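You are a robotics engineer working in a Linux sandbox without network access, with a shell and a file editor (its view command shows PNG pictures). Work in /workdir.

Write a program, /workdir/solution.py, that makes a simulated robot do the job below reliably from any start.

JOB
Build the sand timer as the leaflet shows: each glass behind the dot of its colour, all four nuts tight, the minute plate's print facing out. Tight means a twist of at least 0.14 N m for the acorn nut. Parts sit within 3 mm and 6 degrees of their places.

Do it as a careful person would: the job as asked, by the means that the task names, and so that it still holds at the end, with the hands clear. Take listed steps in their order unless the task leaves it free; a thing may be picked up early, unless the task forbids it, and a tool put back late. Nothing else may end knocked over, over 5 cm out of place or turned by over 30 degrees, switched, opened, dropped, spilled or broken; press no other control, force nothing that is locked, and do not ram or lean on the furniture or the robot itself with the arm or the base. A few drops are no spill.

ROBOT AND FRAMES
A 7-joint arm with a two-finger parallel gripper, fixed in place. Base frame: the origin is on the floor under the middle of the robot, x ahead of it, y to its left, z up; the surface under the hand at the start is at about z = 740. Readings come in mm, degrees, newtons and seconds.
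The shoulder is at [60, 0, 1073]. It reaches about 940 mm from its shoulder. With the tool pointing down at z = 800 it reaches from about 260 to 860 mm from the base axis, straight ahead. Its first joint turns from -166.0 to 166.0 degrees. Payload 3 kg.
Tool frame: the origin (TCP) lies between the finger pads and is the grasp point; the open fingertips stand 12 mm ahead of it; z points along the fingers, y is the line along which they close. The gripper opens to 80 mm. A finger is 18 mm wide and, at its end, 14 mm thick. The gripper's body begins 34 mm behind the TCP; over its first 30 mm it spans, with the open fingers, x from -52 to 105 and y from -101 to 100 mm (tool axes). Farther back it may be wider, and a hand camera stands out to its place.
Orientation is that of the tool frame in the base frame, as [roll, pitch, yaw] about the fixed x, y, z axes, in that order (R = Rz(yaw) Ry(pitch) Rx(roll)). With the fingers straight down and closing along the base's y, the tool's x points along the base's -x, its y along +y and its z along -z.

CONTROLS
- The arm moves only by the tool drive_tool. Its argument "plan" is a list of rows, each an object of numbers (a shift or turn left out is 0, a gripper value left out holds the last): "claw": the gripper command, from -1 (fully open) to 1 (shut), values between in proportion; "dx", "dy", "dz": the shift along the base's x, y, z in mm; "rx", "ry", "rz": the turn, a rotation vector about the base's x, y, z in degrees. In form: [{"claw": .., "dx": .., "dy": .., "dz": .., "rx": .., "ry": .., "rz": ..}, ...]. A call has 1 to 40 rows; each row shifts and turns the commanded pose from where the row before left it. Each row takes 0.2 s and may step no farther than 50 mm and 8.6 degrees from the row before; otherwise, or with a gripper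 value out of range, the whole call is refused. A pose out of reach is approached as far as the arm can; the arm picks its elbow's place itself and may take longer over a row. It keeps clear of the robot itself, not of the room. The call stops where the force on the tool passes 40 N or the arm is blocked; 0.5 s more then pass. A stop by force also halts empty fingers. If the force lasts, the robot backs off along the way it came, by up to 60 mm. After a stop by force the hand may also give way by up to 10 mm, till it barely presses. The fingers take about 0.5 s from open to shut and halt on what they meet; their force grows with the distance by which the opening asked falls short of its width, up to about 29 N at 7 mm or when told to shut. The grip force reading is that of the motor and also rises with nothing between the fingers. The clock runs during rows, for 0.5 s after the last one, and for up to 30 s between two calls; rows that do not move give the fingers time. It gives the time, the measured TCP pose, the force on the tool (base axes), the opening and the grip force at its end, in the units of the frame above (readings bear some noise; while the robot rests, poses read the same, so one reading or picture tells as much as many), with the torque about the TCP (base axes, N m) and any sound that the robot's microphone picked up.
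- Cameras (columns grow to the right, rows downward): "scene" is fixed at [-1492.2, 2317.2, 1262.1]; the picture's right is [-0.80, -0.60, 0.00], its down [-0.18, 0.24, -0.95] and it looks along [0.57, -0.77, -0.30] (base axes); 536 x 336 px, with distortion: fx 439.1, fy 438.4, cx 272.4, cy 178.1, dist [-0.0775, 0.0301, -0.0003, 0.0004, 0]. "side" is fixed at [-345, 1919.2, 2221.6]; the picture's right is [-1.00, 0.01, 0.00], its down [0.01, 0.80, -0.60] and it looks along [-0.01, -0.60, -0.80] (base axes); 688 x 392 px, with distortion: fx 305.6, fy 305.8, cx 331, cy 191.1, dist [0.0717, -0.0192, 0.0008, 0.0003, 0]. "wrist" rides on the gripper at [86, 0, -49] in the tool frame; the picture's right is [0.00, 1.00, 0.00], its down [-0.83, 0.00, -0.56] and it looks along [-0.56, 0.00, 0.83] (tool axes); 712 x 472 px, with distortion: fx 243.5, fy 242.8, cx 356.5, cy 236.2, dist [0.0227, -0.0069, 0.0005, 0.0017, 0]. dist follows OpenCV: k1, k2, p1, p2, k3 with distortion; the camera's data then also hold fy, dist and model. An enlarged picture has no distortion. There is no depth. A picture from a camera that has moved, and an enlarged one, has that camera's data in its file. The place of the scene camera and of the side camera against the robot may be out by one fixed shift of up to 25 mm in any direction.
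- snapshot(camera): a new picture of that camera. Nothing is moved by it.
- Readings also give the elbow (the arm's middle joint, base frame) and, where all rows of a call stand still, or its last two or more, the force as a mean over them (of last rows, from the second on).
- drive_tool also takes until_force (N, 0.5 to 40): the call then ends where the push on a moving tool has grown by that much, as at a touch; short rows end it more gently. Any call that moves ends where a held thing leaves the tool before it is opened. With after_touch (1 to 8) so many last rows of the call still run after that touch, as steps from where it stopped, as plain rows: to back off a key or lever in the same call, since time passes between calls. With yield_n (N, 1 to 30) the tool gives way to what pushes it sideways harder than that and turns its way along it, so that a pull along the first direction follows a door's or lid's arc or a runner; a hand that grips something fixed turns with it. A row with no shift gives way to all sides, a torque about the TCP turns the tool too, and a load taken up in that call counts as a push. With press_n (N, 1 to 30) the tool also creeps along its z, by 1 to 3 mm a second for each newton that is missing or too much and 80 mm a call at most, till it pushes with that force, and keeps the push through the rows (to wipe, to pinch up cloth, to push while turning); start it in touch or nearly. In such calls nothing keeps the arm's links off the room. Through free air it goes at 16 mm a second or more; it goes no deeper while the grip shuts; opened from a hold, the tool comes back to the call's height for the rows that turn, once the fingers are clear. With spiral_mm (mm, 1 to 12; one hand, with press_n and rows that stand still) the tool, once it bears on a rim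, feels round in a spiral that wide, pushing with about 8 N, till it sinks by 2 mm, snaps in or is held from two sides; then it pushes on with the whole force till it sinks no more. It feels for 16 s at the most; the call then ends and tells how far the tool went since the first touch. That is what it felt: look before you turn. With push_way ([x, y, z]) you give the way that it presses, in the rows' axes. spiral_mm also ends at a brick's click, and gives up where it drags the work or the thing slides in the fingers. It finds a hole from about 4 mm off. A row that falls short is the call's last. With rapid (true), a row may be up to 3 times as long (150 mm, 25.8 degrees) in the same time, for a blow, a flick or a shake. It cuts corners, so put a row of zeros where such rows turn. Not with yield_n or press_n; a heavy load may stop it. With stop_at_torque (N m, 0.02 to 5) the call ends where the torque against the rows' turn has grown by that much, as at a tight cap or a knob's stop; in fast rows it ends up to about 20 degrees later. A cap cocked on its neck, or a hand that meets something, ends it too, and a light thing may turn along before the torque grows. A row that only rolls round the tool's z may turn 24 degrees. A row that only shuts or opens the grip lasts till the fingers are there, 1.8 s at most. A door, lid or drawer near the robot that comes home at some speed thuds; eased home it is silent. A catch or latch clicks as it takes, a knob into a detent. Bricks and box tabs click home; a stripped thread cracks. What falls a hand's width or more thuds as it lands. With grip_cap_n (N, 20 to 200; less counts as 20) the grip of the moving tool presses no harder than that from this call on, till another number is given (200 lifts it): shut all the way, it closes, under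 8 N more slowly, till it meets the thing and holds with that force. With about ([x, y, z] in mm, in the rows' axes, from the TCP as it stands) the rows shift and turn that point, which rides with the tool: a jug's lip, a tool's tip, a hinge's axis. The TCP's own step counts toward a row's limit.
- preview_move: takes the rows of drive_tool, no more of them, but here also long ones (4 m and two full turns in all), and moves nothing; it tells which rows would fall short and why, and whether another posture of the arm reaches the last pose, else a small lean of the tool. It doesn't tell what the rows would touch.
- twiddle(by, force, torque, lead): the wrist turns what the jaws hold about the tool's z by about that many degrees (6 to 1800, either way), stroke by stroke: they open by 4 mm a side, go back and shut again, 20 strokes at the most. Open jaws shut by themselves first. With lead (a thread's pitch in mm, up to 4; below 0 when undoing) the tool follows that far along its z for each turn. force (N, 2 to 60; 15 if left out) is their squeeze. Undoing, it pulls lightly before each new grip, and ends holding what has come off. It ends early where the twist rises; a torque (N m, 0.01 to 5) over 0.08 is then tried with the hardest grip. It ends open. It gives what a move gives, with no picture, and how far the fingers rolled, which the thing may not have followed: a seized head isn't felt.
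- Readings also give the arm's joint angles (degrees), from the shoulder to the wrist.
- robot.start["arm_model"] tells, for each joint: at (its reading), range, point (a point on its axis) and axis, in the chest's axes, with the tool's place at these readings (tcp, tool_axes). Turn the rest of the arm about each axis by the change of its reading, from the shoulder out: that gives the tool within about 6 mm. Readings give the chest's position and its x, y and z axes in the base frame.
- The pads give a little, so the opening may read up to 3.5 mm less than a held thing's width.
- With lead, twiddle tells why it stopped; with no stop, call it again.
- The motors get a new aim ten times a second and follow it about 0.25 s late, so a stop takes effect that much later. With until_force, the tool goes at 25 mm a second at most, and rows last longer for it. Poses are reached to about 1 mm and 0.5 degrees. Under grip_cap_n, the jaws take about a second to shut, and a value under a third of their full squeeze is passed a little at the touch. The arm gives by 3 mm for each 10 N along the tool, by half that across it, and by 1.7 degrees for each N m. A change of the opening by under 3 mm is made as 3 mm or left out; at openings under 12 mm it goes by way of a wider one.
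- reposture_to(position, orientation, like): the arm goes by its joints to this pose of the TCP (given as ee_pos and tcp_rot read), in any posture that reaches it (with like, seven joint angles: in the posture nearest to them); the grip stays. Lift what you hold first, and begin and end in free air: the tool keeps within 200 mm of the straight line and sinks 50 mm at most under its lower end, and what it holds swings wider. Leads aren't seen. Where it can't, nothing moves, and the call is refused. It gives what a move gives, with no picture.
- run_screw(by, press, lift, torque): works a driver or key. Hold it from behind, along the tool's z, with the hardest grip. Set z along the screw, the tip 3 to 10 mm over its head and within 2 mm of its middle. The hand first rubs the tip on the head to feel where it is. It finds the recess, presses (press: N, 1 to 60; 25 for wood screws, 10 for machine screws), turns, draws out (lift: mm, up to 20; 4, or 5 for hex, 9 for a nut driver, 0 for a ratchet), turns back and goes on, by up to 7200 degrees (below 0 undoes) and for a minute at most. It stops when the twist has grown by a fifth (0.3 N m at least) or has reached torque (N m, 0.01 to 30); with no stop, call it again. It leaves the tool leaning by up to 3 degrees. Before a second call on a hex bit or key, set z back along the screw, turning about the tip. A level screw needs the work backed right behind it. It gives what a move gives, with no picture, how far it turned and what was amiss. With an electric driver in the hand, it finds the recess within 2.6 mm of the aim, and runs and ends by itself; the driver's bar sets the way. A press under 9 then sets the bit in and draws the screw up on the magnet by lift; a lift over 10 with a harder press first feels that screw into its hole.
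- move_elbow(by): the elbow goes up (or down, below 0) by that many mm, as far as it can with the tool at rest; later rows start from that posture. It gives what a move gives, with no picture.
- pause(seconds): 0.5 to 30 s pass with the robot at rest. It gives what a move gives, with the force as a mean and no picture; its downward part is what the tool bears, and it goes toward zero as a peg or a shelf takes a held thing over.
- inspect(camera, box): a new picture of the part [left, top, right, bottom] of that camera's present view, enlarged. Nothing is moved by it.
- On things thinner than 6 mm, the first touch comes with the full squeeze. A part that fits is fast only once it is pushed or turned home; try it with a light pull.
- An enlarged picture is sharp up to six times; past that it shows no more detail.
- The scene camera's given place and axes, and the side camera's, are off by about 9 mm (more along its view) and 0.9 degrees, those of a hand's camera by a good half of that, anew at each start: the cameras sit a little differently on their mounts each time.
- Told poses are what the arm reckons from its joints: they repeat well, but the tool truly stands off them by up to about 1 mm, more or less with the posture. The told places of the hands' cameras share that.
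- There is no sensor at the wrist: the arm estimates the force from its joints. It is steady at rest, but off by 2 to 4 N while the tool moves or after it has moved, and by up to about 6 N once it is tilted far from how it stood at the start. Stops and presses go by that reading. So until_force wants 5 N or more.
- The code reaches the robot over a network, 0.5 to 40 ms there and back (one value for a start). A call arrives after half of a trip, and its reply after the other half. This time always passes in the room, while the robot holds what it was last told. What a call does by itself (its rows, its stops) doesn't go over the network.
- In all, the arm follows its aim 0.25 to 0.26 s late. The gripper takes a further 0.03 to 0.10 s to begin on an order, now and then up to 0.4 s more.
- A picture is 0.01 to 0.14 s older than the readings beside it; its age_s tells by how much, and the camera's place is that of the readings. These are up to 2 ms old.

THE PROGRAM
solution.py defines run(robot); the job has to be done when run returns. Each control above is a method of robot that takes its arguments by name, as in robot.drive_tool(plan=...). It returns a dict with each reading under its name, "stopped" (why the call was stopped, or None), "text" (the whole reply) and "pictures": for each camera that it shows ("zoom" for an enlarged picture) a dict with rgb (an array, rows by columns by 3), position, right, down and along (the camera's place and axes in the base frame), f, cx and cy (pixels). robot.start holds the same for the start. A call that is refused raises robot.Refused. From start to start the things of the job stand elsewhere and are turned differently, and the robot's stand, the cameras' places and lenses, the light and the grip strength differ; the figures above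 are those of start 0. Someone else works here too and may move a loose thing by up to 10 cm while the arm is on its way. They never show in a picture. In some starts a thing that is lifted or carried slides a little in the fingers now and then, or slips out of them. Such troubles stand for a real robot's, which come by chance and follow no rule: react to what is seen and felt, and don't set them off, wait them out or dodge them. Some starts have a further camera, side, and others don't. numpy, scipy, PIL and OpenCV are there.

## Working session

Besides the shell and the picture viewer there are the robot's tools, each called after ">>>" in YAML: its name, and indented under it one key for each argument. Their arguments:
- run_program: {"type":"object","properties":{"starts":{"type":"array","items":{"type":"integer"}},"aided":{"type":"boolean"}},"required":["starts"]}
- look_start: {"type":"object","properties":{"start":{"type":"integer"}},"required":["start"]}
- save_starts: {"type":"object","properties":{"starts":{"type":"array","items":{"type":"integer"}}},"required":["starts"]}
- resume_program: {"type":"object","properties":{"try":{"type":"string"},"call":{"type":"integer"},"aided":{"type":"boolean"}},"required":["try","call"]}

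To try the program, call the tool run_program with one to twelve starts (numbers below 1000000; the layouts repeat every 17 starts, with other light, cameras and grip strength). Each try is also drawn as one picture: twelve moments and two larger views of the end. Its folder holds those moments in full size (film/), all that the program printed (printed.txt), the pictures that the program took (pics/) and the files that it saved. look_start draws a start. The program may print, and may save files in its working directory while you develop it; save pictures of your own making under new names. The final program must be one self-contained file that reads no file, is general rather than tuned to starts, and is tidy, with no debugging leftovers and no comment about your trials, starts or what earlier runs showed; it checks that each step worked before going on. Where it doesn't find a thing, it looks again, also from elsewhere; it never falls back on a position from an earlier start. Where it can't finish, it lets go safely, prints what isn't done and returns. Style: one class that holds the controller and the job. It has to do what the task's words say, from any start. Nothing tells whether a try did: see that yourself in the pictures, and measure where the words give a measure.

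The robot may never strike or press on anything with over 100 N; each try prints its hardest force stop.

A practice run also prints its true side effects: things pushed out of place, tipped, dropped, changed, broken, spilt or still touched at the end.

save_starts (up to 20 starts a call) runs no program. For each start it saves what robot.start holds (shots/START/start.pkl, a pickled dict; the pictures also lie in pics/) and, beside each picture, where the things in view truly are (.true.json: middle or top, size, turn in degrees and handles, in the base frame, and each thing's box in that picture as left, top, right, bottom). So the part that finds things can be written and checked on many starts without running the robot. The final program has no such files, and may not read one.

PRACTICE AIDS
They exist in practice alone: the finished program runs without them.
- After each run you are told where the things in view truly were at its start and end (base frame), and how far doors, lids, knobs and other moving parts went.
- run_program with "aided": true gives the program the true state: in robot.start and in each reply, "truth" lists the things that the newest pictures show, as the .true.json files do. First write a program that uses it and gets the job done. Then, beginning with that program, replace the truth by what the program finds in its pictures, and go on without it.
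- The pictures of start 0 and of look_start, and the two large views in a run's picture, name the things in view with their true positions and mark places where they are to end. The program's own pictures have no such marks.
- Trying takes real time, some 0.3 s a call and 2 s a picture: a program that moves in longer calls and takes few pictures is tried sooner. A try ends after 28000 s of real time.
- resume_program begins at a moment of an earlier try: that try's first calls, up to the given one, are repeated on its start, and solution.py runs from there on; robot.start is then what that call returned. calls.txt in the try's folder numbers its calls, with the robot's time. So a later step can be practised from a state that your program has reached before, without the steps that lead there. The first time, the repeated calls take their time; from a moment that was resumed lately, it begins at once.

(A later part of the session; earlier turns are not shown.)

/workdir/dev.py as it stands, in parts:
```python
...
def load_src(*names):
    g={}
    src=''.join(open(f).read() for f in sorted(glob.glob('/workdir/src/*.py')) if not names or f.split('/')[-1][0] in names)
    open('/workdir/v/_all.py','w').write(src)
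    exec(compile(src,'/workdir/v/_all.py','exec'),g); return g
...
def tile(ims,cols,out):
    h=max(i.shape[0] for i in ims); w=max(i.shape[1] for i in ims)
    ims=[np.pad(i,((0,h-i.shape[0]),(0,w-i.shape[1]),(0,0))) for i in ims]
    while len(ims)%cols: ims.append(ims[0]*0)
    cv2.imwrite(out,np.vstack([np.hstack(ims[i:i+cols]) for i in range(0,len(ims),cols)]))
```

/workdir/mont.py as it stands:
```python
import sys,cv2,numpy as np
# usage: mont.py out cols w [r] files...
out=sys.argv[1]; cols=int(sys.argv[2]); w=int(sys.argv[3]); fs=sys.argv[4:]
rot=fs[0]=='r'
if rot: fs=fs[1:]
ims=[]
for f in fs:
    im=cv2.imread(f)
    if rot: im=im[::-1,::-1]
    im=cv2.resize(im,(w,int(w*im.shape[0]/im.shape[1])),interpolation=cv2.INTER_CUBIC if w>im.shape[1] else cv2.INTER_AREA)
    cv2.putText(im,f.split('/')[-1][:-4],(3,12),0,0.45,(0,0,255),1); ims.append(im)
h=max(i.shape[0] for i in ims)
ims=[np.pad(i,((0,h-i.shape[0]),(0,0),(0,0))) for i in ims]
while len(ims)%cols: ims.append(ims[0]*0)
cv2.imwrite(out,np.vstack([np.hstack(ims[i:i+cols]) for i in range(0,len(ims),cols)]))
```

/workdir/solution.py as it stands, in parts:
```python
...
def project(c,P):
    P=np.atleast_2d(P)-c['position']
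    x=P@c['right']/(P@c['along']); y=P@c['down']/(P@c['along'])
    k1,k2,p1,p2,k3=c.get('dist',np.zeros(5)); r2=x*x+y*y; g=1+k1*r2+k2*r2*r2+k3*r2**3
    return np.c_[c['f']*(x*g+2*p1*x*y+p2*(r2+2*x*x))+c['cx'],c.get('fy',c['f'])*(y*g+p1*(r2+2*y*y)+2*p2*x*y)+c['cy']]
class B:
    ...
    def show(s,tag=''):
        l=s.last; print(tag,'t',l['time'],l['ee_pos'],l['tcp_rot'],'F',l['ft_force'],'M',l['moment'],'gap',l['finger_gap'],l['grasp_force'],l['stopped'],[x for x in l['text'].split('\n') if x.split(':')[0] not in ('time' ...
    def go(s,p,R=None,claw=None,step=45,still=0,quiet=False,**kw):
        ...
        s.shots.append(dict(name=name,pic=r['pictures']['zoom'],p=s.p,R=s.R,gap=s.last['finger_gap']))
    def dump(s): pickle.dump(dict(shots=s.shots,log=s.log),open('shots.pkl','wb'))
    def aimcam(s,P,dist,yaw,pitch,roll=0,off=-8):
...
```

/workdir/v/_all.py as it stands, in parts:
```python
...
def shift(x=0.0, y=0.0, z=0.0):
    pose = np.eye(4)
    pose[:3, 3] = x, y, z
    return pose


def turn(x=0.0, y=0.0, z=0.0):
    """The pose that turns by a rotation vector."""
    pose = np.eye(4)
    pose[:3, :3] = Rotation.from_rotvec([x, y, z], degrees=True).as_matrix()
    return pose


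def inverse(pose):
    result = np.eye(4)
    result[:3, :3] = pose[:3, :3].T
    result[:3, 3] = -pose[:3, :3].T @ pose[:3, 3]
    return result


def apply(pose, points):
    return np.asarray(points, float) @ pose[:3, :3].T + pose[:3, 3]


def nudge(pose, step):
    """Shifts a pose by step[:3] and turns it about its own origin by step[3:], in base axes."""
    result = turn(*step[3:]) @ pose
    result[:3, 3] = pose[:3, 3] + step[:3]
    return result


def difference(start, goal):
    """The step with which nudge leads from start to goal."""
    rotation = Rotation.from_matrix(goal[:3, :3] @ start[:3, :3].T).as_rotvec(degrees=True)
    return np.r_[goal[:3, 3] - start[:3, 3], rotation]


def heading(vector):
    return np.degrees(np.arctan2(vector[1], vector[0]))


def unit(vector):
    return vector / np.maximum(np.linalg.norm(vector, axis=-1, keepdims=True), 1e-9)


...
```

View /workdir/v/a.png

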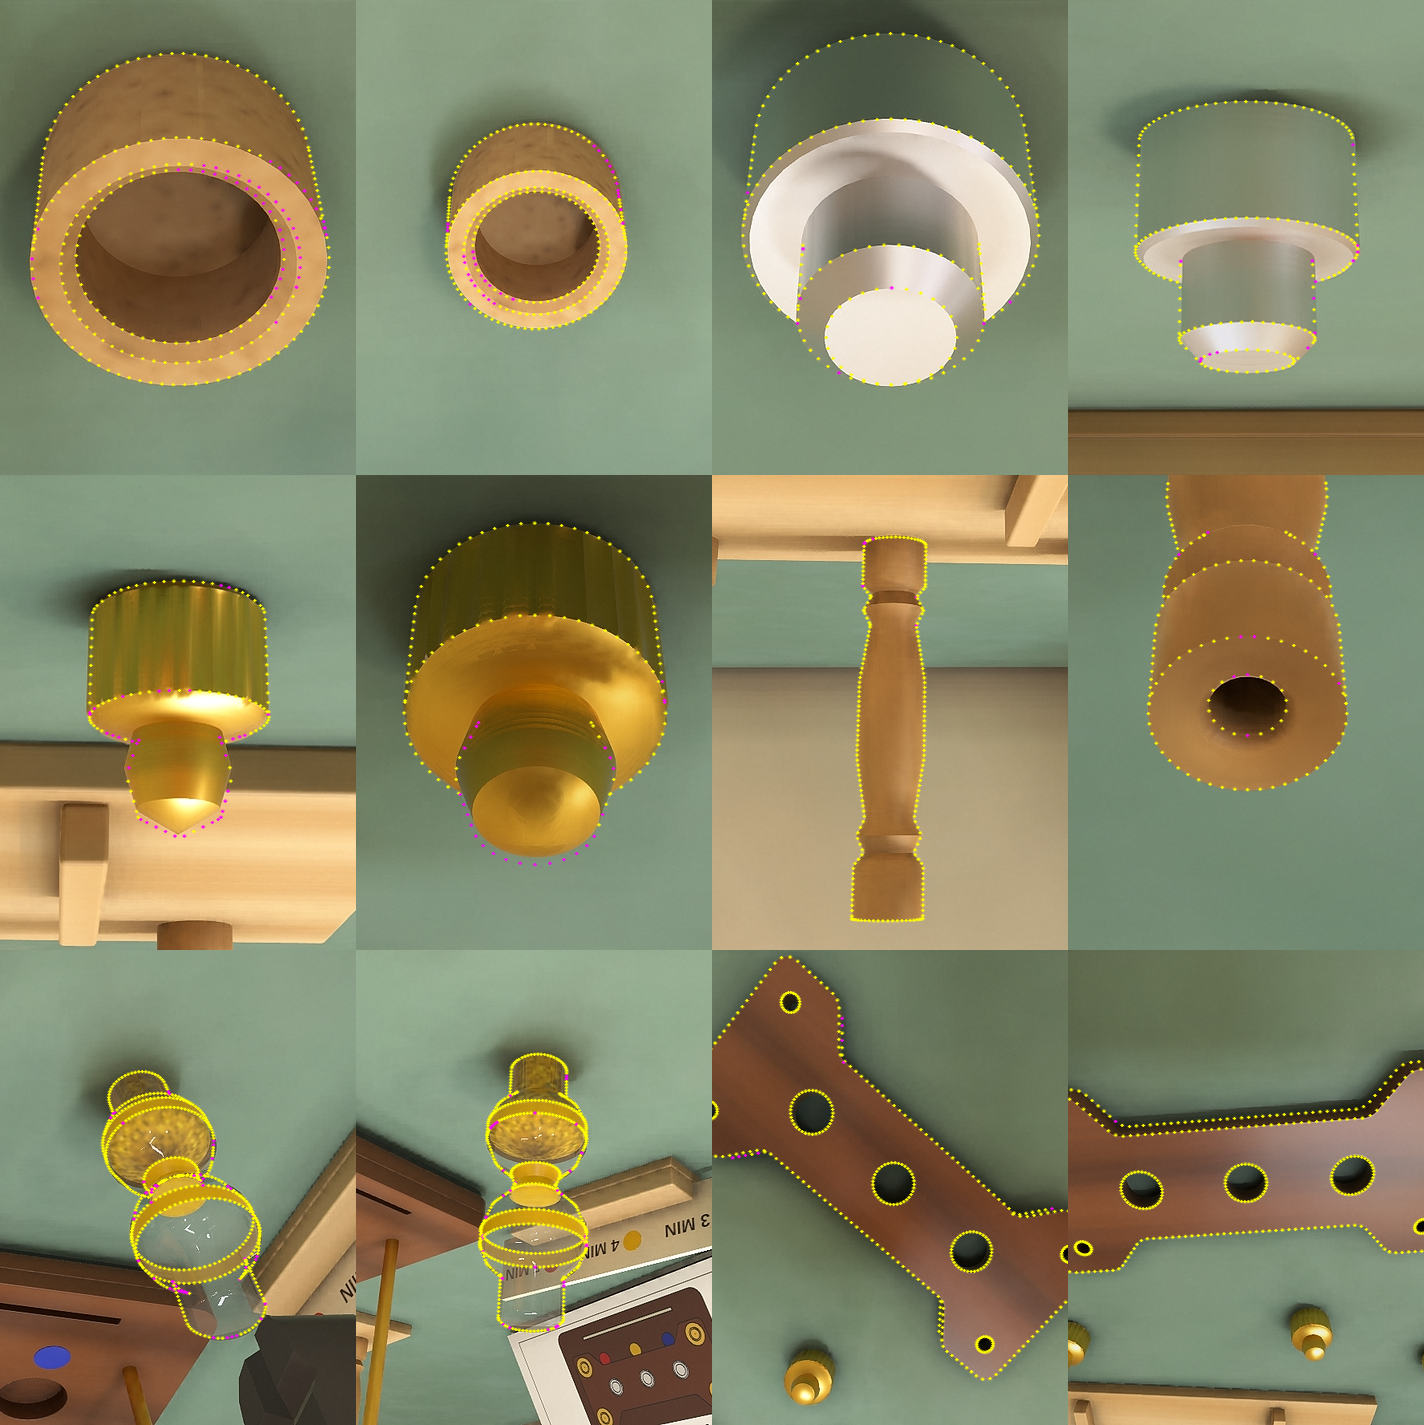

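```bash
cd /workdir; cat > src/e_arm.py <<'EOF'

# ---------------------------------------------------------------- the arm

DOWN = np.diag([-1.0, 1.0, -1.0, 1.0])


def read_arm(start):
    """The arm's kinematic model, moved into the base frame."""
    model = start["arm_model"]
    chest = shift(*start["chest position"])
    chest[:3, :3] = np.transpose(start["chest axes"])
    axes = unit(np.array(model["axis"]) @ chest[:3, :3].T)
    tool = shift(*model["tcp"])
    tool[:3, :3] = Rotation.from_matrix(np.transpose(model["tool_axes"])).as_matrix()
    return SimpleNamespace(at=np.array(model["at"]), limits=np.array(model["range"]).T, axes=axes,
                           crosses=np.array([np.cross(np.eye(3), axis) for axis in axes]),
                           points=apply(chest, model["point"]), tool=chest @ tool)


def forward(arm, joints):
    """For rows of joint angles: the tool's poses, and each joint's axis and a point on it."""
    angles = np.radians(joints - arm.at)[..., None, None]
    turns = np.eye(3) + np.sin(angles) * arm.crosses + (1 - np.cos(angles)) * (arm.crosses @ arm.crosses)
    links = np.tile(np.eye(4), joints.shape + (1, 1))
    links[..., :3, :3] = turns
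    links[..., :3, 3] = arm.points - (turns @ arm.points[..., None])[..., 0]
    for i in range(1, 7):
        links[:, i] = links[:, i - 1] @ links[:, i]
    axes = (links[..., :3, :3] @ arm.axes[..., None])[..., 0]
    points = (links[..., :3, :3] @ arm.points[..., None])[..., 0] + links[..., :3, 3]
    return links[:, 6] @ arm.tool, axes, points


def solve_arm(arm, poses, joints, rounds, upright=0.0):
    """Joint angles that reach the poses, found from a guess, and whether each does so within the joints' ranges.

    With upright above zero the elbow is drawn to stand over the line from the shoulder to the wrist.
    """
    joints = np.array(joints, float)
    for _ in range(rounds):
        tool, axes, points = forward(arm, joints)
        rotation = Rotation.from_matrix(poses[:, :3, :3] @ tool[:, :3, :3].transpose(0, 2, 1)).as_rotvec()
        error = np.c_[(poses[:, :3, 3] - tool[:, :3, 3]) / 400, rotation]
        slopes = np.concatenate([np.cross(axes, tool[:, None, :3, 3] - points) / 400, axes], 2)
        damping = (1e-4 + 0.05 * (error ** 2).sum(1))[:, None, None] * np.eye(6)
        solver = slopes @ np.linalg.inv(slopes.transpose(0, 2, 1) @ slopes + damping)
        pull = -upright * np.radians(joints) * [0, 0, 1, 0, 0.1, 0, 0]
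        error -= (pull[:, None] @ slopes)[:, 0]
        joints += np.clip(np.degrees(pull + (solver @ error[..., None])[..., 0]), -25, 25)
        joints[:, 3] = np.maximum(joints[:, 3], 31)
    tool = forward(arm, joints)[0]
    reached = (np.abs(tool - poses)[:, :3].reshape(-1, 12) < np.tile([0.01, 0.01, 0.01, 1.0], 3)).all(1)
    return joints, reached & ((joints > arm.limits[0] + 2) & (joints < arm.limits[1] - 2)).all(1)


def postures(arm, poses):
    """The usual posture, elbow up, for each of some tool poses, and whether it is in reach."""
    poses = np.asarray(poses)
    joints = np.tile([0.0, 25, 0, 105, 0, 50, 0], (len(poses), 1))
    joints[:, 0] = heading((poses[:, :3, 3] - 200 * poses[:, :3, 2] - arm.points[0]).T)
    tool = forward(arm, joints)[0]
    relative = tool[:, :3, :3].transpose(0, 2, 1) @ poses[:, :3, :3]
    joints[:, 6] = np.degrees(np.arctan2(relative[:, 1, 0] - relative[:, 0, 1], relative[:, 0, 0] + relative[:, 1, 1]))
    joints = solve_arm(arm, poses, joints, 16, upright=0.5)[0]
    middle = arm.limits[:, 6].mean()
    joints[:, 6] = (joints[:, 6] - middle + 180) % 360 - 180 + middle
    return solve_arm(arm, poses, joints, 6)

EOF
cat > m6.py <<'EOF'
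from dev import *
g=load_src(); globals().update({k:v for k,v in g.items() if k[0]!='_'})
import time
st=pickle.load(open('shots/0/start.pkl','rb')); arm=read_arm(st)
for r in (300,500,700,800,830,860,880,888):
    P=[shift(60+r,0,757)@turn(y=-t)@turn(z=180)@DOWN for t in range(-40,61,10)]
    t=time.time(); q,ok=postures(arm,P); print(r,ok*1,np.round(q[:,5]),round(time.time()-t,3))
P=[shift(600,0,780)@turn(z=y)@turn(y=-t)@DOWN for t in (45,) for y in range(0,360,30)]
q,ok=postures(arm,P); print(np.c_[np.round(q),ok])
P=[shift(600,0,780)@turn(z=y)@turn(y=-t)@DOWN for t in range(-50,50,5) for y in range(0,360,15)]
t=time.time();q,ok=postures(arm,P); print(ok.reshape(20,24)*1,time.time()-t)
EOF
python3 m6.py
```

```text
300 [1 1 1 1 1 0 0 0 0 0 0] [  52.   40.   26.   11.   -5.  -24.  -44.  -65.  -83.  -99. -112.] 0.006
500 [1 1 1 1 1 1 1 0 0 0 0] [ 75.  61.  46.  31.  16.   0. -16. -32. -48. -63. -77.] 0.005
700 [0 0 1 1 1 1 1 1 1 0 0] [118. 106.  76.  57.  40.  24.   8.  -7. -22. -36. -48.] 0.004
800 [0 0 0 0 0 1 1 1 1 1 0] [115. 105.  99.  88.  68.  42.  24.   8.  -7. -20. -33.] 0.004
830 [0 0 0 0 0 1 1 1 1 1 1] [114. 105.  98.  88.  72.  55.  31.  14.  -1. -15. -27.] 0.004
860 [0 0 0 0 0 0 0 1 1 1 1] [113. 104.  94.  88.  78.  61.  45.  22.   6.  -8. -19.] 0.004
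880 [0 0 0 0 0 0 0 0 1 1 1] [113. 103.  94.  86.  78.  67.  49.  33.  13.  -1. -10.] 0.004
888 [0 0 0 0 0 0 0 0 0 1 0] [112. 103.  94.  84.  77.  67.  55.  40.  20.   4.  -1.] 0.006
[[   0.   42.   -0.  142.    0.  -49.   -0.    0.]
 [ -50.   50.   36.  140.  -23.  -31.  -38.    1.]
 [ -13.   31.    6.  127.   87.   38. -147.    1.]
 [ -15.   36.    4.  117.   55.   54. -146.    1.]
 [ -12.   42.    2.  103.   33.   70. -152.    1.]
 [  -7.   48.    1.   90.   16.   84. -164.    1.]
 [   0.   51.    0.   85.    0.   89. -180.    1.]
 [   7.   48.   -1.   90.  -16.   84. -196.    1.]
 [  12.   42.   -2.  103.  -33.   70. -208.    0.]
 [  15.   36.   -4.  117.  -55.   54. -214.    0.]
 [  13.   31.   -6.  127.  -87.   38. -213.    0.]
 [  50.   50.  -36.  140.   23.  -31.   38.    1.]]
[[1 1 1 1 1 1 1 1 1 1 0 0 0 0 0 1 1 1 1 1 1 1 1 1]
 [1 1 1 1 1 1 1 1 1 1 1 0 0 0 0 1 1 1 1 1 1 1 1 1]
 [1 1 1 1 1 1 1 1 1 1 1 0 0 0 0 1 1 1 1 1 1 1 1 1]
 [1 1 1 1 1 1 1 1 1 1 1 1 0 1 0 1 1 1 1 1 1 1 1 1]
 [1 1 1 1 1 1 1 1 1 1 1 1 1 1 0 1 1 1 1 1 1 1 1 1]
 [1 1 1 1 1 1 1 1 1 1 1 1 1 1 0 1 1 1 1 1 1 1 1 1]
 [1 1 1 1 1 1 1 1 1 1 1 1 1 1 0 1 1 1 1 1 1 1 1 1]
 [1 1 1 1 1 1 1 1 1 1 1 1 1 1 0 1 1 1 1 1 1 1 1 1]
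 [1 1 1 1 1 1 1 1 1 1 1 1 1 1 0 1 1 1 1 1 1 1 1 1]
 [1 1 1 1 1 1 1 1 1 1 1 1 1 1 0 0 1 1 1 1 1 1 1 1]
 [1 1 1 1 1 1 1 1 1 1 1 1 1 1 0 0 0 1 1 1 1 1 1 1]
 [1 1 1 1 1 1 1 1 1 1 1 1 1 1 1 0 0 1 1 1 1 1 1 1]
 [1 1 1 1 1 1 1 1 1 1 1 1 1 1 1 0 0 0 1 1 1 1 1 1]
 [1 1 1 1 1 1 1 1 1 1 1 1 1 1 1 0 0 0 0 1 1 1 1 1]
 [1 1 1 1 1 1 1 1 1 1 1 1 1 1 1 0 0 0 0 1 1 1 1 1]
 [1 1 1 1 1 1 1 1 1 1 1 1 1 1 1 1 0 0 0 0 0 1 1 1]
 [1 1 1 1 1 1 1 1 1 1 1 1 1 1 1 1 0 0 0 0 0 0 1 1]
 [0 1 1 1 1 1 1 1 1 1 1 1 1 1 1 1 0 0 0 0 0 0 1 1]
 [0 0 1 1 1 1 1 1 1 1 1 1 1 1 1 1 0 0 0 0 0 1 1 0]
 [0 0 1 1 1 1 1 1 1 1 1 1 1 1 1 1 0 0 0 0 0 1 1 0]] 0.04665374755859375
```

```bash
cd /workdir; cat > exp_common.py <<'EOF'
import pickle,time
W=shift(589.52,-66.96,740)@turn(z=169.15)
class B:
    def __init__(s,robot):
        s.r=robot; s.last=robot.start; s.aim=s.T; s.shots=[]
        s.start=pickle.load(open('/workdir/shots/0/start.pkl','rb')) if 'arm_model' not in robot.start else robot.start
        s.arm=read_arm(s.start)
    @property
    def T(s):
        T=shift(*s.last['ee_pos']); T[:3,:3]=Rotation.from_euler('xyz',s.last['tcp_rot'],degrees=True).as_matrix(); return T
    def show(s,tag=''):
        l=s.last; print(tag,'t',l['time'],'inW',np.round(apply(inverse(W),l['ee_pos']),1),'err',np.round(difference(s.aim,s.T),1),'F',l['ft_force'],'M',l['moment'],'gap',l['finger_gap'],l['grasp_force'],l['stopped'],[x for x in l['text'].split('\n') if x.split(':')[0] not in ('time','ee_pos','tcp_rot','ft_force','moment','finger_gap','grasp_force','joint angles','elbow','chest position','chest axes','mean force') and not x.startswith('joints allow')])
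    def go(s,T,gap=None,step=45,still=0,tag=None,**kw):
        d=difference(s.aim,T)
        n=int(max(1,np.ceil(np.linalg.norm(d[:3])/step),np.ceil(np.linalg.norm(d[3:])/8)))
        row=dict(zip(['dx','dy','dz','rx','ry','rz'],[float(v) for v in d/n]))
        if gap is not None: row['claw']=1-gap/40
        s.last=s.r.drive_tool(plan=[row]*n+[{'dx':0}]*still,**kw)
        s.aim=T
        if tag or s.last['stopped']: s.show(tag or 'STOP')
        if s.last['stopped']: s.aim=s.T
    def fly(s,T):
        q,ok=postures(s.arm,[T]); assert ok[0],q
        s.last=s.r.reposture_to(position=T[:3,3].tolist(),orientation=Rotation.from_matrix(T[:3,:3]).as_euler('xyz',degrees=True).tolist(),like=q[0].tolist()); s.aim=T
        if s.last['stopped']: s.show('FLY')
    def grip(s,gap,tag='grip',**kw):
        s.last=s.r.drive_tool(plan=[{'claw':1-gap/40}],**kw); s.show(tag)
    def zoom(s,P,h,name,asp=1.5):
        c=s.T@shift(86,0,-49); c[:3,:3]=c[:3,:3]@np.array([[0,1,0],[-.827,0,-.562],[-.562,0,.827]]).T
        u,v=project(SimpleNamespace(pose=c,focal=243.5,centre=np.array([356.5,236.2])),np.array(P,float))[0]; H,W=472,712
        u=np.clip(u,asp*h,W-asp*h); v=np.clip(v,h,H-h)
        r=s.r.inspect(camera='wrist',box=[int(u-asp*h),int(v-h),int(u+asp*h),int(v+h)])
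        s.shots.append(dict(name=name,pic=r['pictures']['zoom'],T=s.T,gap=s.last['finger_gap'])); pickle.dump(s.shots,open('shots.pkl','wb'))
    def pick(s,G,gap,name,up=70,lift=None,**kw):
        hi=shift(z=max(940-G[2,3],up))@G
        s.fly(hi); s.go(shift(z=30)@G,gap=gap); s.go(G,step=15,still=1,tag='at'); s.grip(0,**kw); s.zoom(G[:3,3]-[0,0,10],70,name+'_grip'); s.go(shift(z=25)@G,step=12); s.go(hi if lift is None else shift(z=lift)@G,still=1,tag='lifted'); s.zoom(s.T[:3,3]-[0,0,10],70,name+'_held')
    def trial(s,G,offs,above,tag,press=2,force=6):
        for o in offs:
            H=nudge(G,np.r_[W[:3,:3]@o,0,0,0])
            s.go(shift(z=above)@H,still=1); e=difference(s.T,s.aim)
            s.go(shift(z=-press)@H,step=1.5,until_force=force,tag='%s %s pre-err %s'%(tag,o,np.round(e,1)))
            s.go(shift(z=above)@H,step=10)
EOF
mk(){ cat src/[abcde]_*.py exp_common.py - > solution.py; }; mk <<'EOF'
def run(robot):
    b=B(robot)
    # seat
    G=shift(575.1,134.3,757)@turn(z=-100)@DOWN
    G=shift(575.1,134.3,757)@turn(z=100)@DOWN
    b.pick(G,50,'seat')
    P=W@shift(0,0,14+17)@turn(z=180)@DOWN
    b.fly(shift(z=170)@P); b.go(shift(z=30)@P,still=1,tag='over'); b.zoom(b.T[:3,3]-[0,0,20],80,'seat_over')
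    b.trial(P,[(0,0,0),(0,1,0),(0,2,0),(2,0,0),(0,3,0),(0,0,0)],14,'seat',press=4)
    b.go(shift(z=30)@P,still=1);b.zoom(b.T[:3,3]-[0,0,20],80,'seat_over')
    P2=W@shift(-46,0,14+17)@turn(z=180)@DOWN
    b.go(shift(z=30)@P2,step=3,until_force=6,tag='side')
    b.trial(P2,[(0,0,0)],14,'seat outer',press=4)
    b.go(shift(z=30)@P);b.go(shift(z=14)@P); b.go(shift(z=-4)@P,step=1.5,until_force=6,tag='final'); b.grip(45); b.go(shift(z=170)@P)
    b.zoom(W[:3,3],110,'base')
    # glass
    G=shift(660.6,73.5,740+90)@turn(z=0)@DOWN
    b.pick(G,40,'glass',lift=150)
    P=W@shift(0,0,19+90)@turn(z=180)@DOWN
    b.fly(shift(z=130)@P); b.go(shift(z=25)@P,still=1,tag='over'); b.zoom(b.T[:3,3]-[0,0,40],80,'glass_over')
    b.trial(P,[(0,0,0),(0,1,0),(0,2,0),(2,0,0)],20,'glass',press=4)
    b.go(shift(z=20)@P); b.go(shift(z=-4)@P,step=1.5,until_force=6,tag='final'); b.grip(40); b.go(shift(z=70)@P); b.zoom(W[:3,3]+[0,0,60],80,'glass_in')
    # cap
    G=shift(518.4,261.4,755)@turn(z=0)@DOWN
    b.pick(G,45,'cap')
    P=W@shift(0,0,102+15)@turn(z=180)@DOWN
    b.fly(shift(z=90)@P); b.go(shift(z=25)@P,still=1,tag='over'); b.zoom(b.T[:3,3]-[0,0,20],80,'cap_over')
    b.trial(P,[(0,0,0),(0,1,0),(0,2,0),(2,0,0)],20,'cap',press=4)
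    b.go(shift(z=20)@P); b.go(shift(z=-4)@P,step=1.5,until_force=6,tag='final'); b.grip(45); b.go(shift(z=70)@P); b.zoom(W[:3,3]+[0,0,90],80,'cap_in')
    # spindle
    for k,(x,y) in enumerate([(752.3,-256.7),(748.1,-316.5)]):
        G=shift(x,y,748+92)@turn(z=-4)@DOWN
        b.pick(G,34,'spindle',lift=150)
        P=W@shift(80,(28,-28)[k],22+92)@turn(z=180)@DOWN
        b.fly(shift(z=140)@P); b.go(shift(z=125)@P,still=1,tag='over'); b.zoom(b.T[:3,3]-[0,0,60],80,'spindle_over')
        if k==0: b.trial(shift(z=100)@P,[(0,0,0),(0,1.5,0),(0,3,0),(3,0,0)],22,'spindle',press=0)
        b.go(shift(z=122)@P); b.go(shift(z=100)@P,step=1.5,until_force=6,tag='enter'); b.go(shift(z=8)@P,step=5,until_force=8,tag='slide'); b.go(shift(z=-4)@P,step=1.5,until_force=6,tag='final'); b.grip(34); b.go(shift(z=90)@P); b.zoom(W[:3,3]+[0,0,60],110,'spindle_in')
EOF
```

```text
(no output)
```

>>> run_program:
  starts: [0]

```text
start 0: the program ran to its end; ended at 195 s after 145 calls; force stops 0; side effects: none; picture: runs/007_start0/film.png
truly, at the start (base frame, mm): timer base middle [591.0, -55.0, 808.0], turned 169.0 degrees; cork seat middle [575.0, 134.0, 750.0], turned 59.0 degrees; blue sand glass middle [705.0, 300.0, 793.0], turned 90.0 degrees; steel cap middle [424.0, 133.0, 753.0], turned -48.0 degrees; cork seat middle [870.0, 317.0, 750.0], turned 102.0 degrees; yellow sand glass middle [660.0, 74.0, 787.0], turned 147.0 degrees; steel cap middle [518.0, 261.0, 753.0], turned -25.0 degrees; cork seat middle [791.0, 323.0, 750.0], turned 147.0 degrees; red sand glass middle [705.0, 370.0, 793.0], turned 90.0 degrees; steel cap middle [498.0, 351.0, 753.0], turned -31.0 degrees; spindle middle [752.0, -257.0, 796.0], turned 86.0 degrees;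 spindle middle [748.0, -317.0, 796.0], turned 86.0 degrees; spindle middle [744.0, -376.0, 796.0], turned 86.0 degrees; spindle middle [740.0, -436.0, 796.0], turned 86.0 degrees; timer top middle [470.0, -298.0, 746.0], turned 94.0 degrees; minute plate middle [750.0, 11.0, 761.0], turned -104.0 degrees
truly, at the end (base frame, mm): timer base middle [591.0, -55.0, 808.0], turned 169.0 degrees; cork seat middle [609.0, -27.0, 778.0], turned -134.0 degrees; blue sand glass middle [705.0, 300.0, 793.0], turned 90.0 degrees; steel cap middle [424.0, 133.0, 753.0], turned -48.0 degrees; cork seat middle [870.0, 317.0, 750.0], turned 102.0 degrees; yellow sand glass middle [643.0, -55.0, 779.0], turned 50.0 degrees; steel cap middle [587.0, -71.0, 769.0], turned -20.0 degrees; cork seat middle [791.0, 323.0, 750.0], turned 147.0 degrees; red sand glass middle [705.0, 370.0, 793.0], turned 90.0 degrees; spindle middle [505.0, -79.0, 810.0], turned 100.0 degrees; spindle middle [515.0, -25.0, 810.0], turned 80.0 degrees; spindle middle [744.0, -376.0, 796.0], turned 86.0 degrees; spindle middle [740.0, -436.0, 796.0], turned 86.0 degrees; timer top middle [470.0, -298.0, 746.0], turned 94.0 degrees; minute plate middle [750.0, 11.0, 761.0], turned -104.0 degrees; acorn nut middle [594.0, -179.0, 750.0], turned 113.0 degrees
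hanged by as much as was asked; the commanded pose now lies on the row's line, as far along as the tool got ["stopped in row 7: the force on the tool changed by as much as was asked; the commanded pose now lies on the row's line, as far along as the tool got"]
enter t 161.2 inW [ 80.4  28.4 213.5] err [-0.5 -0.3 -0.5 -0.  -0.1  0.3] F [-0.4, -0.7, 0.0] M [-0.02, 0.07, -0.09] gap 16.9 28.7 None []
slide t 165.5 inW [ 80.4  27.9 122.3] err [-0.4  0.2  0.3 -0.  -0.1  0.3] F [1.5, 0.5, -1.3] M [-0.17, 0.3, -0.06] gap 16.3 28.6 None []
final t 167.6 inW [ 80.1  28.  113.8] err [-0.1  0.   3.8 -0.  -0.1  0.3] F [0.4, -0.2, 0.5] M [0.01, -0.02, 0.0] gap 16.3 28.8 stopped in row 8: the force on the tool changed by as much as was asked; the commanded pose now lies on the row's line, as far along as the tool got ["stopped in row 8: the force on the tool changed by as much as was asked; the commanded pose now lies on the row's line, as far along as the tool got"]
grip t 168.5 inW [ 80.1  28.  113.7] err [ 0.   0.  -0.1  0.   0.   0. ] F [0.3, -0.5, 0.7] M [0.04, -0.02, -0.01] gap 34.4 0.1 None []
at t 175.0 inW [-202.6  215.2   99.5] err [-0.1  0.  -0.5  0.3  0.1 -0.2] F [0.3, -1.2, -0.8] M [0.1, 0.17, -0.07] gap 34.4 0.0 None []
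grip t 175.9 inW [-202.7  215.2   99.9] err [ 0.   0.  -0.1  0.3 -0.  -0.2] F [0.4, -0.9, -0.4] M [0.09, 0.17, -0.06] gap 16.9 29.1 None []
lifted t 178.4 inW [-202.6  215.5  250.3] err [-0.2 -0.2  0.3  0.2 -0.  -0.2] F [-0.5, -0.5, -1.3] M [-0.11, 0.12, -0.16] gap 16.9 28.5 None []
over t 182.3 inW [ 79.7 -28.1 238.7] err [ 0.3  0.  -0.3 -0.1  0.   0. ] F [-0.2, -0.2, -1.0] M [-0.07, 0.15, -0.03] gap 16.9 28.7 None []
enter t 186.7 inW [ 79.8 -28.1 213.9] err [ 0.2  0.1 -0.1 -0.1  0.   0. ] F [-0.2, -0.5, -0.6] M [-0.13, -0.01, -0.11] gap 16.9 28.9 None []
slide t 191.0 inW [ 80.  -27.8 122.5] err [-0.  -0.2  0.5 -0.1  0.   0. ] F [0.0, -0.7, -0.5] M [-0.04, 0.07, 0.01] gap 16.9 29.3 None []
final t 193.1 inW [ 80.2 -27.9 113.4] err [-0.2 -0.1  3.4 -0.1  0.   0. ] F [-0.1, 0.0, -1.7] M [-0.03, -0.12, -0.1] gap 16.9 28.9 stopped in row 8: the force on the tool changed by as much as was asked; the commanded pose now lies on the row's line, as far along as the tool got ["stopped in row 8: the force on the tool changed by as much as was asked; the commanded pose now lies on the row's line, as far along as the tool got"]
grip t 194.0 inW [ 80.2 -27.9 113.4] err [0. 0. 0. 0. 0. 0.] F [-0.2, 0.1, -2.2] M [-0.01, -0.12, -0.09] gap 34.0 0.0 None []
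```

```bash
cd /workdir; R=$(ls -d runs/* | tail -1); cat $R/printed.txt | sed 's/  */ /g' | cut -c1-230; tail -1 $R/calls.txt; python3 mont.py v/a.png 4 356 r $R/pics/*zoom.png
```

```text
at t 5.0 inW [ 52.4 -194.9 17.1] err [-0.4 0. 0.1 0.3 0.1 0.1] F [0.1, 0.0, 0.1] M [-0.02, 0.18, -0.13] gap 50.0 0.0 None []
grip t 6.0 inW [ 52.5 -194.9 17.1] err [-0.5 0. 0.1 0.3 0.1 0.1] F [0.3, -0.1, 0.0] M [-0.01, 0.19, -0.12] gap 29.1 28.9 None []
lifted t 8.7 inW [ 52. -194.8 200.1] err [ 0. -0.2 0.1 0.1 0.1 0.1] F [0.8, 0.5, -0.4] M [0.01, 0.16, -0.07] gap 29.1 28.5 None []
over t 13.3 inW [ 0.2 -0.2 61.1] err [-0.1 0.3 0.1 -0.1 0.1 -0.2] F [0.2, -0.6, -0.9] M [0.01, 0.16, -0.02] gap 29.1 29.1 None []
seat (0, 0, 0) pre-err [ 0.3 0. -0.2 0.1 -0.1 0.1] t 16.8 inW [-0.3 0.1 34.5] err [ 0.3 -0.1 7.5 -0.1 0.1 -0.1] F [0.7, -0.1, 0.5] M [0.0, 0.1, -0.03] gap 29.1 28.9 stopped in row 10: the force on the tool changed by as much as wa
seat (0, 1, 0) pre-err [ 0.5 -0. 0.2 0.1 -0. -0.3] t 21.2 inW [-0.3 0.7 34.7] err [ 0.4 0.2 7.7 -0.1 0. 0.3] F [-0.1, -0.1, 1.2] M [-0.02, 0.04, -0.1] gap 29.1 29.2 stopped in row 10: the force on the tool changed by as much as wa
seat (0, 2, 0) pre-err [ 0.7 -0.5 -0.2 0.1 -0. 0.1] t 25.2 inW [ 0. 1.2 37.1] err [ 0.2 0.8 10.1 0.3 -0.3 -0.1] F [0.2, 0.6, 1.0] M [0.01, 0.16, -0.05] gap 29.1 28.9 stopped in row 8: the force on the tool changed by as much as wa
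seat (2, 0, 0) pre-err [ 0.9 0.5 0.1 0.1 -0. 0.1] t 28.7 inW [ 3. 0.8 38.2] err [-1.2 -0.6 11.2 -0.1 0.1 -0.1] F [0.5, 0.5, 0.7] M [-0.12, 0.1, 0.01] gap 28.9 28.4 stopped in row 6: the force on the tool changed by as much as was 
seat (0, 3, 0) pre-err [-0.1 -0.1 0.3 0.1 -0.1 0.1] t 32.1 inW [ 0.1 2.9 38.1] err [-0.1 0.1 11.1 -0.1 0.1 -0.1] F [0.5, -1.0, 0.1] M [0.06, 0.19, -0.2] gap 28.9 28.7 stopped in row 6: the force on the tool changed by as much as w
seat (0, 0, 0) pre-err [-0.7 0.6 -0.2 0.1 -0.1 -0.4] t 36.5 inW [-0.8 0.3 34.7] err [ 0.7 -0.4 7.7 0. 0.1 0.3] F [-0.2, -0.4, 1.0] M [0.05, 0.1, -0.14] gap 28.9 30.0 stopped in row 10: the force on the tool changed by as much as w
side t 42.1 inW [-45.4 -0.2 60.7] err [-0.6 0.3 -0.3 0.3 -0.3 -0.1] F [0.9, -0.3, 0.4] M [-0.13, 0.1, -0.06] gap 28.9 29.0 None []
seat outer (0, 0, 0) pre-err [ 0.4 -0.2 0.2 -0.2 0.4 0.1] t 45.6 inW [-46.2 0.3 34.7] err [ 0.1 -0.3 7.7 -0.1 -0.3 -0.2] F [-0.6, 0.2, 0.4] M [-0.14, 0.1, -0.11] gap 28.9 29.0 stopped in row 10: the force on the tool changed by as
final t 50.2 inW [ 1.3 -0.5 37.6] err [-1.2 0.8 10.6 0. 0.1 0.2] F [-0.4, -0.9, 0.5] M [0.14, 0.17, 0.04] gap 28.9 29.3 stopped in row 7: the force on the tool changed by as much as was asked; the commanded pose now lies on the ro
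grip t 51.1 inW [ 1.4 -0.5 37.5] err [-0.1 0. -0.1 0. 0. 0. ] F [-0.3, -0.9, -0.5] M [0.13, 0.15, 0.03] gap 44.8 0.0 None []
at t 55.9 inW [ -43.4 -150.9 90.1] err [ 0. -0.4 0.1 0.1 -0.1 -0.1] F [0.7, -0.1, 0.7] M [-0.08, 0.19, -0.03] gap 39.9 0.1 None []
grip t 56.8 inW [ -44. -151.2 92.7] err [ 0.6 -0.2 2.7 -0. -0.2 -0.1] F [-0.7, 0.0, 5.3] M [-0.18, 0.03, -0.14] gap 19.0 28.7 None []
lifted t 59.3 inW [ -43. -151.1 240.5] err [-0.4 -0.2 0.5 0.1 -0.1 -0.1] F [0.9, 0.7, -0.6] M [-0.16, 0.27, -0.13] gap 19.0 29.0 None []
over t 61.8 inW [ 0.6 -0.3 134.4] err [-0.5 0.4 0.4 -0. -0.1 -0. ] F [0.0, -0.3, -0.8] M [0.03, 0.16, 0.05] gap 19.0 29.5 None []
glass (0, 0, 0) pre-err [ 0.5 -0.1 0.1 0. 0.1 0. ] t 66.0 inW [-1.000e-01 -2.000e-01 1.126e+02] err [ 0.2 0.2 7.6 -0. -0.1 -0. ] F [0.1, -0.7, 1.6] M [0.23, 0.02, 0.02] gap 19.0 29.0 stopped in row 13: the force on the tool change
glass (0, 1, 0) pre-err [-0.3 -0.2 0.6 0. 0.1 0. ] t 71.3 inW [ -0.2 1. 112.6] err [ 0.2 -0.1 7.6 -0. -0.1 -0. ] F [1.0, -0.2, 1.0] M [0.02, 0.33, -0.07] gap 19.0 29.2 stopped in row 14: the force on the tool changed by as much as
glass (0, 2, 0) pre-err [ 0.8 -0.3 0.4 0. 0.1 0. ] t 76.3 inW [-1.000e-01 1.700e+00 1.128e+02] err [ 0.2 0.3 7.8 0.1 -0.1 -0. ] F [0.6, -0.3, 1.9] M [-0.1, 0.21, -0.22] gap 19.0 29.1 stopped in row 13: the force on the tool change
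glass (2, 0, 0) pre-err [ 0.4 1. 0.4 0.3 -0.2 -0.1] t 80.4 inW [ 1.6 0.6 119.9] err [ 0.2 -0.6 14.9 -0.4 -0.2 0. ] F [1.3, -1.2, 0.9] M [0.03, 0.13, 0.02] gap 19.0 28.9 stopped in row 8: the force on the tool changed by as much as
final t 83.7 inW [ 0.4 0.4 124.4] err [-0.5 -0.3 19.4 0.5 0.4 0. ] F [1.0, -0.1, 1.6] M [0.01, 0.26, -0.03] gap 19.0 29.4 stopped in row 6: the force on the tool changed by as much as was asked; the commanded pose now lies on the 
grip t 84.6 inW [ 0.4 0.4 124.3] err [ 0. 0. -0.1 0. 0. 0. ] F [1.0, 0.0, 0.9] M [-0.01, 0.23, -0.03] gap 40.1 0.1 None []
at t 90.0 inW [ 131.6 -309.1 14.8] err [ 0.1 0. -0.2 -0.1 0.1 0. ] F [0.3, -0.3, -0.4] M [-0.03, 0.15, -0.06] gap 45.0 0.0 None []
grip t 90.9 inW [ 131.7 -309.1 14.7] err [ 0. 0. -0.3 -0.1 0.1 0. ] F [0.1, -0.1, -0.4] M [-0.04, 0.13, -0.06] gap 26.2 28.5 None []
lifted t 93.6 inW [ 131.8 -309.5 199.7] err [-0.1 0.4 -0.3 -0.1 0.1 0. ] F [0.0, -0.6, -1.4] M [0.12, -0.03, -0.02] gap 26.2 28.7 None []
over t 96.7 inW [ 0.5 0.5 142.2] err [-0.6 -0.3 0.2 -0.2 -0.2 0. ] F [1.0, -1.1, 0.1] M [0.07, 0.26, -0.01] gap 26.2 28.7 None []
cap (0, 0, 0) pre-err [ 0.3 0.2 0. 0.2 0.2 -0. ] t 101.4 inW [ 1.000e-01 -1.000e-01 1.131e+02] err [-0.1 0.2 0.1 -0.2 -0.2 0.1] F [0.8, 0.0, -1.2] M [0.12, 0.21, -0.05] gap 26.2 28.9 None []
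cap (0, 1, 0) pre-err [ 0.4 0.3 -0.2 -0.1 -0.1 -0. ] t 107.2 inW [ 0.5 1. 113.3] err [-0.5 0.1 0.3 0.1 0.1 0.1] F [-0.1, -0.8, -0.2] M [-0.07, 0.23, 0.0] gap 26.2 28.8 None []
cap (0, 2, 0) pre-err [-0.1 -0.5 0.5 -0.1 -0.1 -0.1] t 113.0 inW [ 0. 1.5 112.8] err [ 0.1 0.5 -0.2 0.1 0.1 0.1] F [0.3, 0.1, -0.6] M [-0.17, 0.09, -0.07] gap 26.2 29.1 None []
cap (2, 0, 0) pre-err [-0.2 0.2 0.2 -0.1 -0.1 -0.1] t 118.8 inW [ 1.9 0.2 112.9] err [ 0. -0.2 -0.1 0.1 0.1 0.1] F [2.1, -0.9, 0.6] M [0.08, 0.27, -0.1] gap 26.2 28.7 None []
final t 124.4 inW [ -0. -0.2 112.7] err [ 0.1 0.2 -0.3 0.1 0.1 0.1] F [0.7, -0.4, -0.4] M [-0.08, 0.06, -0.07] gap 26.2 28.4 None []
grip t 125.7 inW [ 1.000e-01 -3.000e-01 1.127e+02] err [-0. 0.3 -0.3 0.1 0.1 0.1] F [0.6, -0.3, 0.0] M [-0.09, 0.05, -0.07] gap 45.2 0.1 None []
at t 131.1 inW [-195.7 155.7 100. ] err [ 0.1 0. 0. -0. 0. -0.2] F [0.4, -0.1, 0.5] M [-0.02, 0.18, -0.08] gap 34.2 0.0 None []
grip t 132.0 inW [-195.7 155.7 100. ] err [ 0.1 0. 0. -0. 0. -0.2] F [0.3, 0.1, 0.6] M [-0.03, 0.17, -0.09] gap 16.9 28.7 None []
lifted t 134.5 inW [-195.1 155.8 250.4] err [-0.5 0. 0.4 -0. 0. -0.3] F [0.5, -0.8, -0.6] M [-0.02, 0.17, 0.0] gap 16.9 28.6 None []
over t 138.2 inW [ 80.4 27.9 239. ] err [-0.4 0.2 0. -0. -0.1 -0.1] F [0.3, -1.3, -0.1] M [0.09, 0.18, -0.09] gap 16.9 29.0 None []
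spindle (0, 0, 0) pre-err [ 0.3 -0.3 -0.2 0. 0.1 0.1] t 142.7 inW [ 80.1 27.8 213.3] err [-0.1 0.2 -0.7 -0. -0.1 -0.1] F [0.4, -0.7, -1.7] M [0.17, 0.31, -0.02] gap 16.9 29.2 None []
spindle (0, 1.5, 0) pre-err [-0.1 -0.2 0.7 0. 0.1 0.1] t 148.3 inW [ 80.1 29.1 213.1] err [ 0. 0.4 -0.9 -0. -0.1 -0.1] F [1.1, 0.3, -0.4] M [-0.04, 0.18, -0.09] gap 16.9 28.9 None []
spindle (0, 3, 0) pre-err [-0.3 -0.1 1.3 0. 0.1 0.1] t 152.6 inW [ 80.3 31.3 227.4] err [-0.3 -0.3 13.4 -0. -0.1 -0.1] F [1.0, 0.1, 0.4] M [0.06, 0.24, -0.06] gap 16.9 28.7 stopped in row 9: the force on the tool changed by as muc
spindle (3, 0, 0) pre-err [-0.4 -0.1 0.3 0. 0.1 0.1] t 156.2 inW [ 82.4 27.7 228.5] err [ 0.7 0.1 14.5 -0. -0.1 -0.1] F [1.0, -0.5, 0.4] M [-0.12, 0.19, 0.03] gap 16.9 28.7 stopped in row 7: the force on the tool changed by as muc
enter t 161.2 inW [ 80.4 28.4 213.5] err [-0.5 -0.3 -0.5 -0. -0.1 0.3] F [-0.4, -0.7, 0.0] M [-0.02, 0.07, -0.09] gap 16.9 28.7 None []
slide t 165.5 inW [ 80.4 27.9 122.3] err [-0.4 0.2 0.3 -0. -0.1 0.3] F [1.5, 0.5, -1.3] M [-0.17, 0.3, -0.06] gap 16.3 28.6 None []
final t 167.6 inW [ 80.1 28. 113.8] err [-0.1 0. 3.8 -0. -0.1 0.3] F [0.4, -0.2, 0.5] M [0.01, -0.02, 0.0] gap 16.3 28.8 stopped in row 8: the force on the tool changed by as much as was asked; the commanded pose now lies on the r
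grip t 168.5 inW [ 80.1 28. 113.7] err [ 0. 0. -0.1 0. 0. 0. ] F [0.3, -0.5, 0.7] M [0.04, -0.02, -0.01] gap 34.4 0.1 None []
at t 175.0 inW [-202.6 215.2 99.5] err [-0.1 0. -0.5 0.3 0.1 -0.2] F [0.3, -1.2, -0.8] M [0.1, 0.17, -0.07] gap 34.4 0.0 None []
grip t 175.9 inW [-202.7 215.2 99.9] err [ 0. 0. -0.1 0.3 -0. -0.2] F [0.4, -0.9, -0.4] M [0.09, 0.17, -0.06] gap 16.9 29.1 None []
lifted t 178.4 inW [-202.6 215.5 250.3] err [-0.2 -0.2 0.3 0.2 -0. -0.2] F [-0.5, -0.5, -1.3] M [-0.11, 0.12, -0.16] gap 16.9 28.5 None []
over t 182.3 inW [ 79.7 -28.1 238.7] err [ 0.3 0. -0.3 -0.1 0. 0. ] F [-0.2, -0.2, -1.0] M [-0.07, 0.15, -0.03] gap 16.9 28.7 None []
enter t 186.7 inW [ 79.8 -28.1 213.9] err [ 0.2 0.1 -0.1 -0.1 0. 0. ] F [-0.2, -0.5, -0.6] M [-0.13, -0.01, -0.11] gap 16.9 28.9 None []
slide t 191.0 inW [ 80. -27.8 122.5] err [-0. -0.2 0.5 -0.1 0. 0. ] F [0.0, -0.7, -0.5] M [-0.04, 0.07, 0.01] gap 16.9 29.3 None []
final t 193.1 inW [ 80.2 -27.9 113.4] err [-0.2 -0.1 3.4 -0.1 0. 0. ] F [-0.1, 0.0, -1.7] M [-0.03, -0.12, -0.1] gap 16.9 28.9 stopped in row 8: the force on the tool changed by as much as was asked; the commanded pose now lies on
grip t 194.0 inW [ 80.2 -27.9 113.4] err [0. 0. 0. 0. 0. 0.] F [-0.2, 0.1, -2.2] M [-0.01, -0.12, -0.09] gap 34.0 0.0 None []
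145 195.2 s inspect
```

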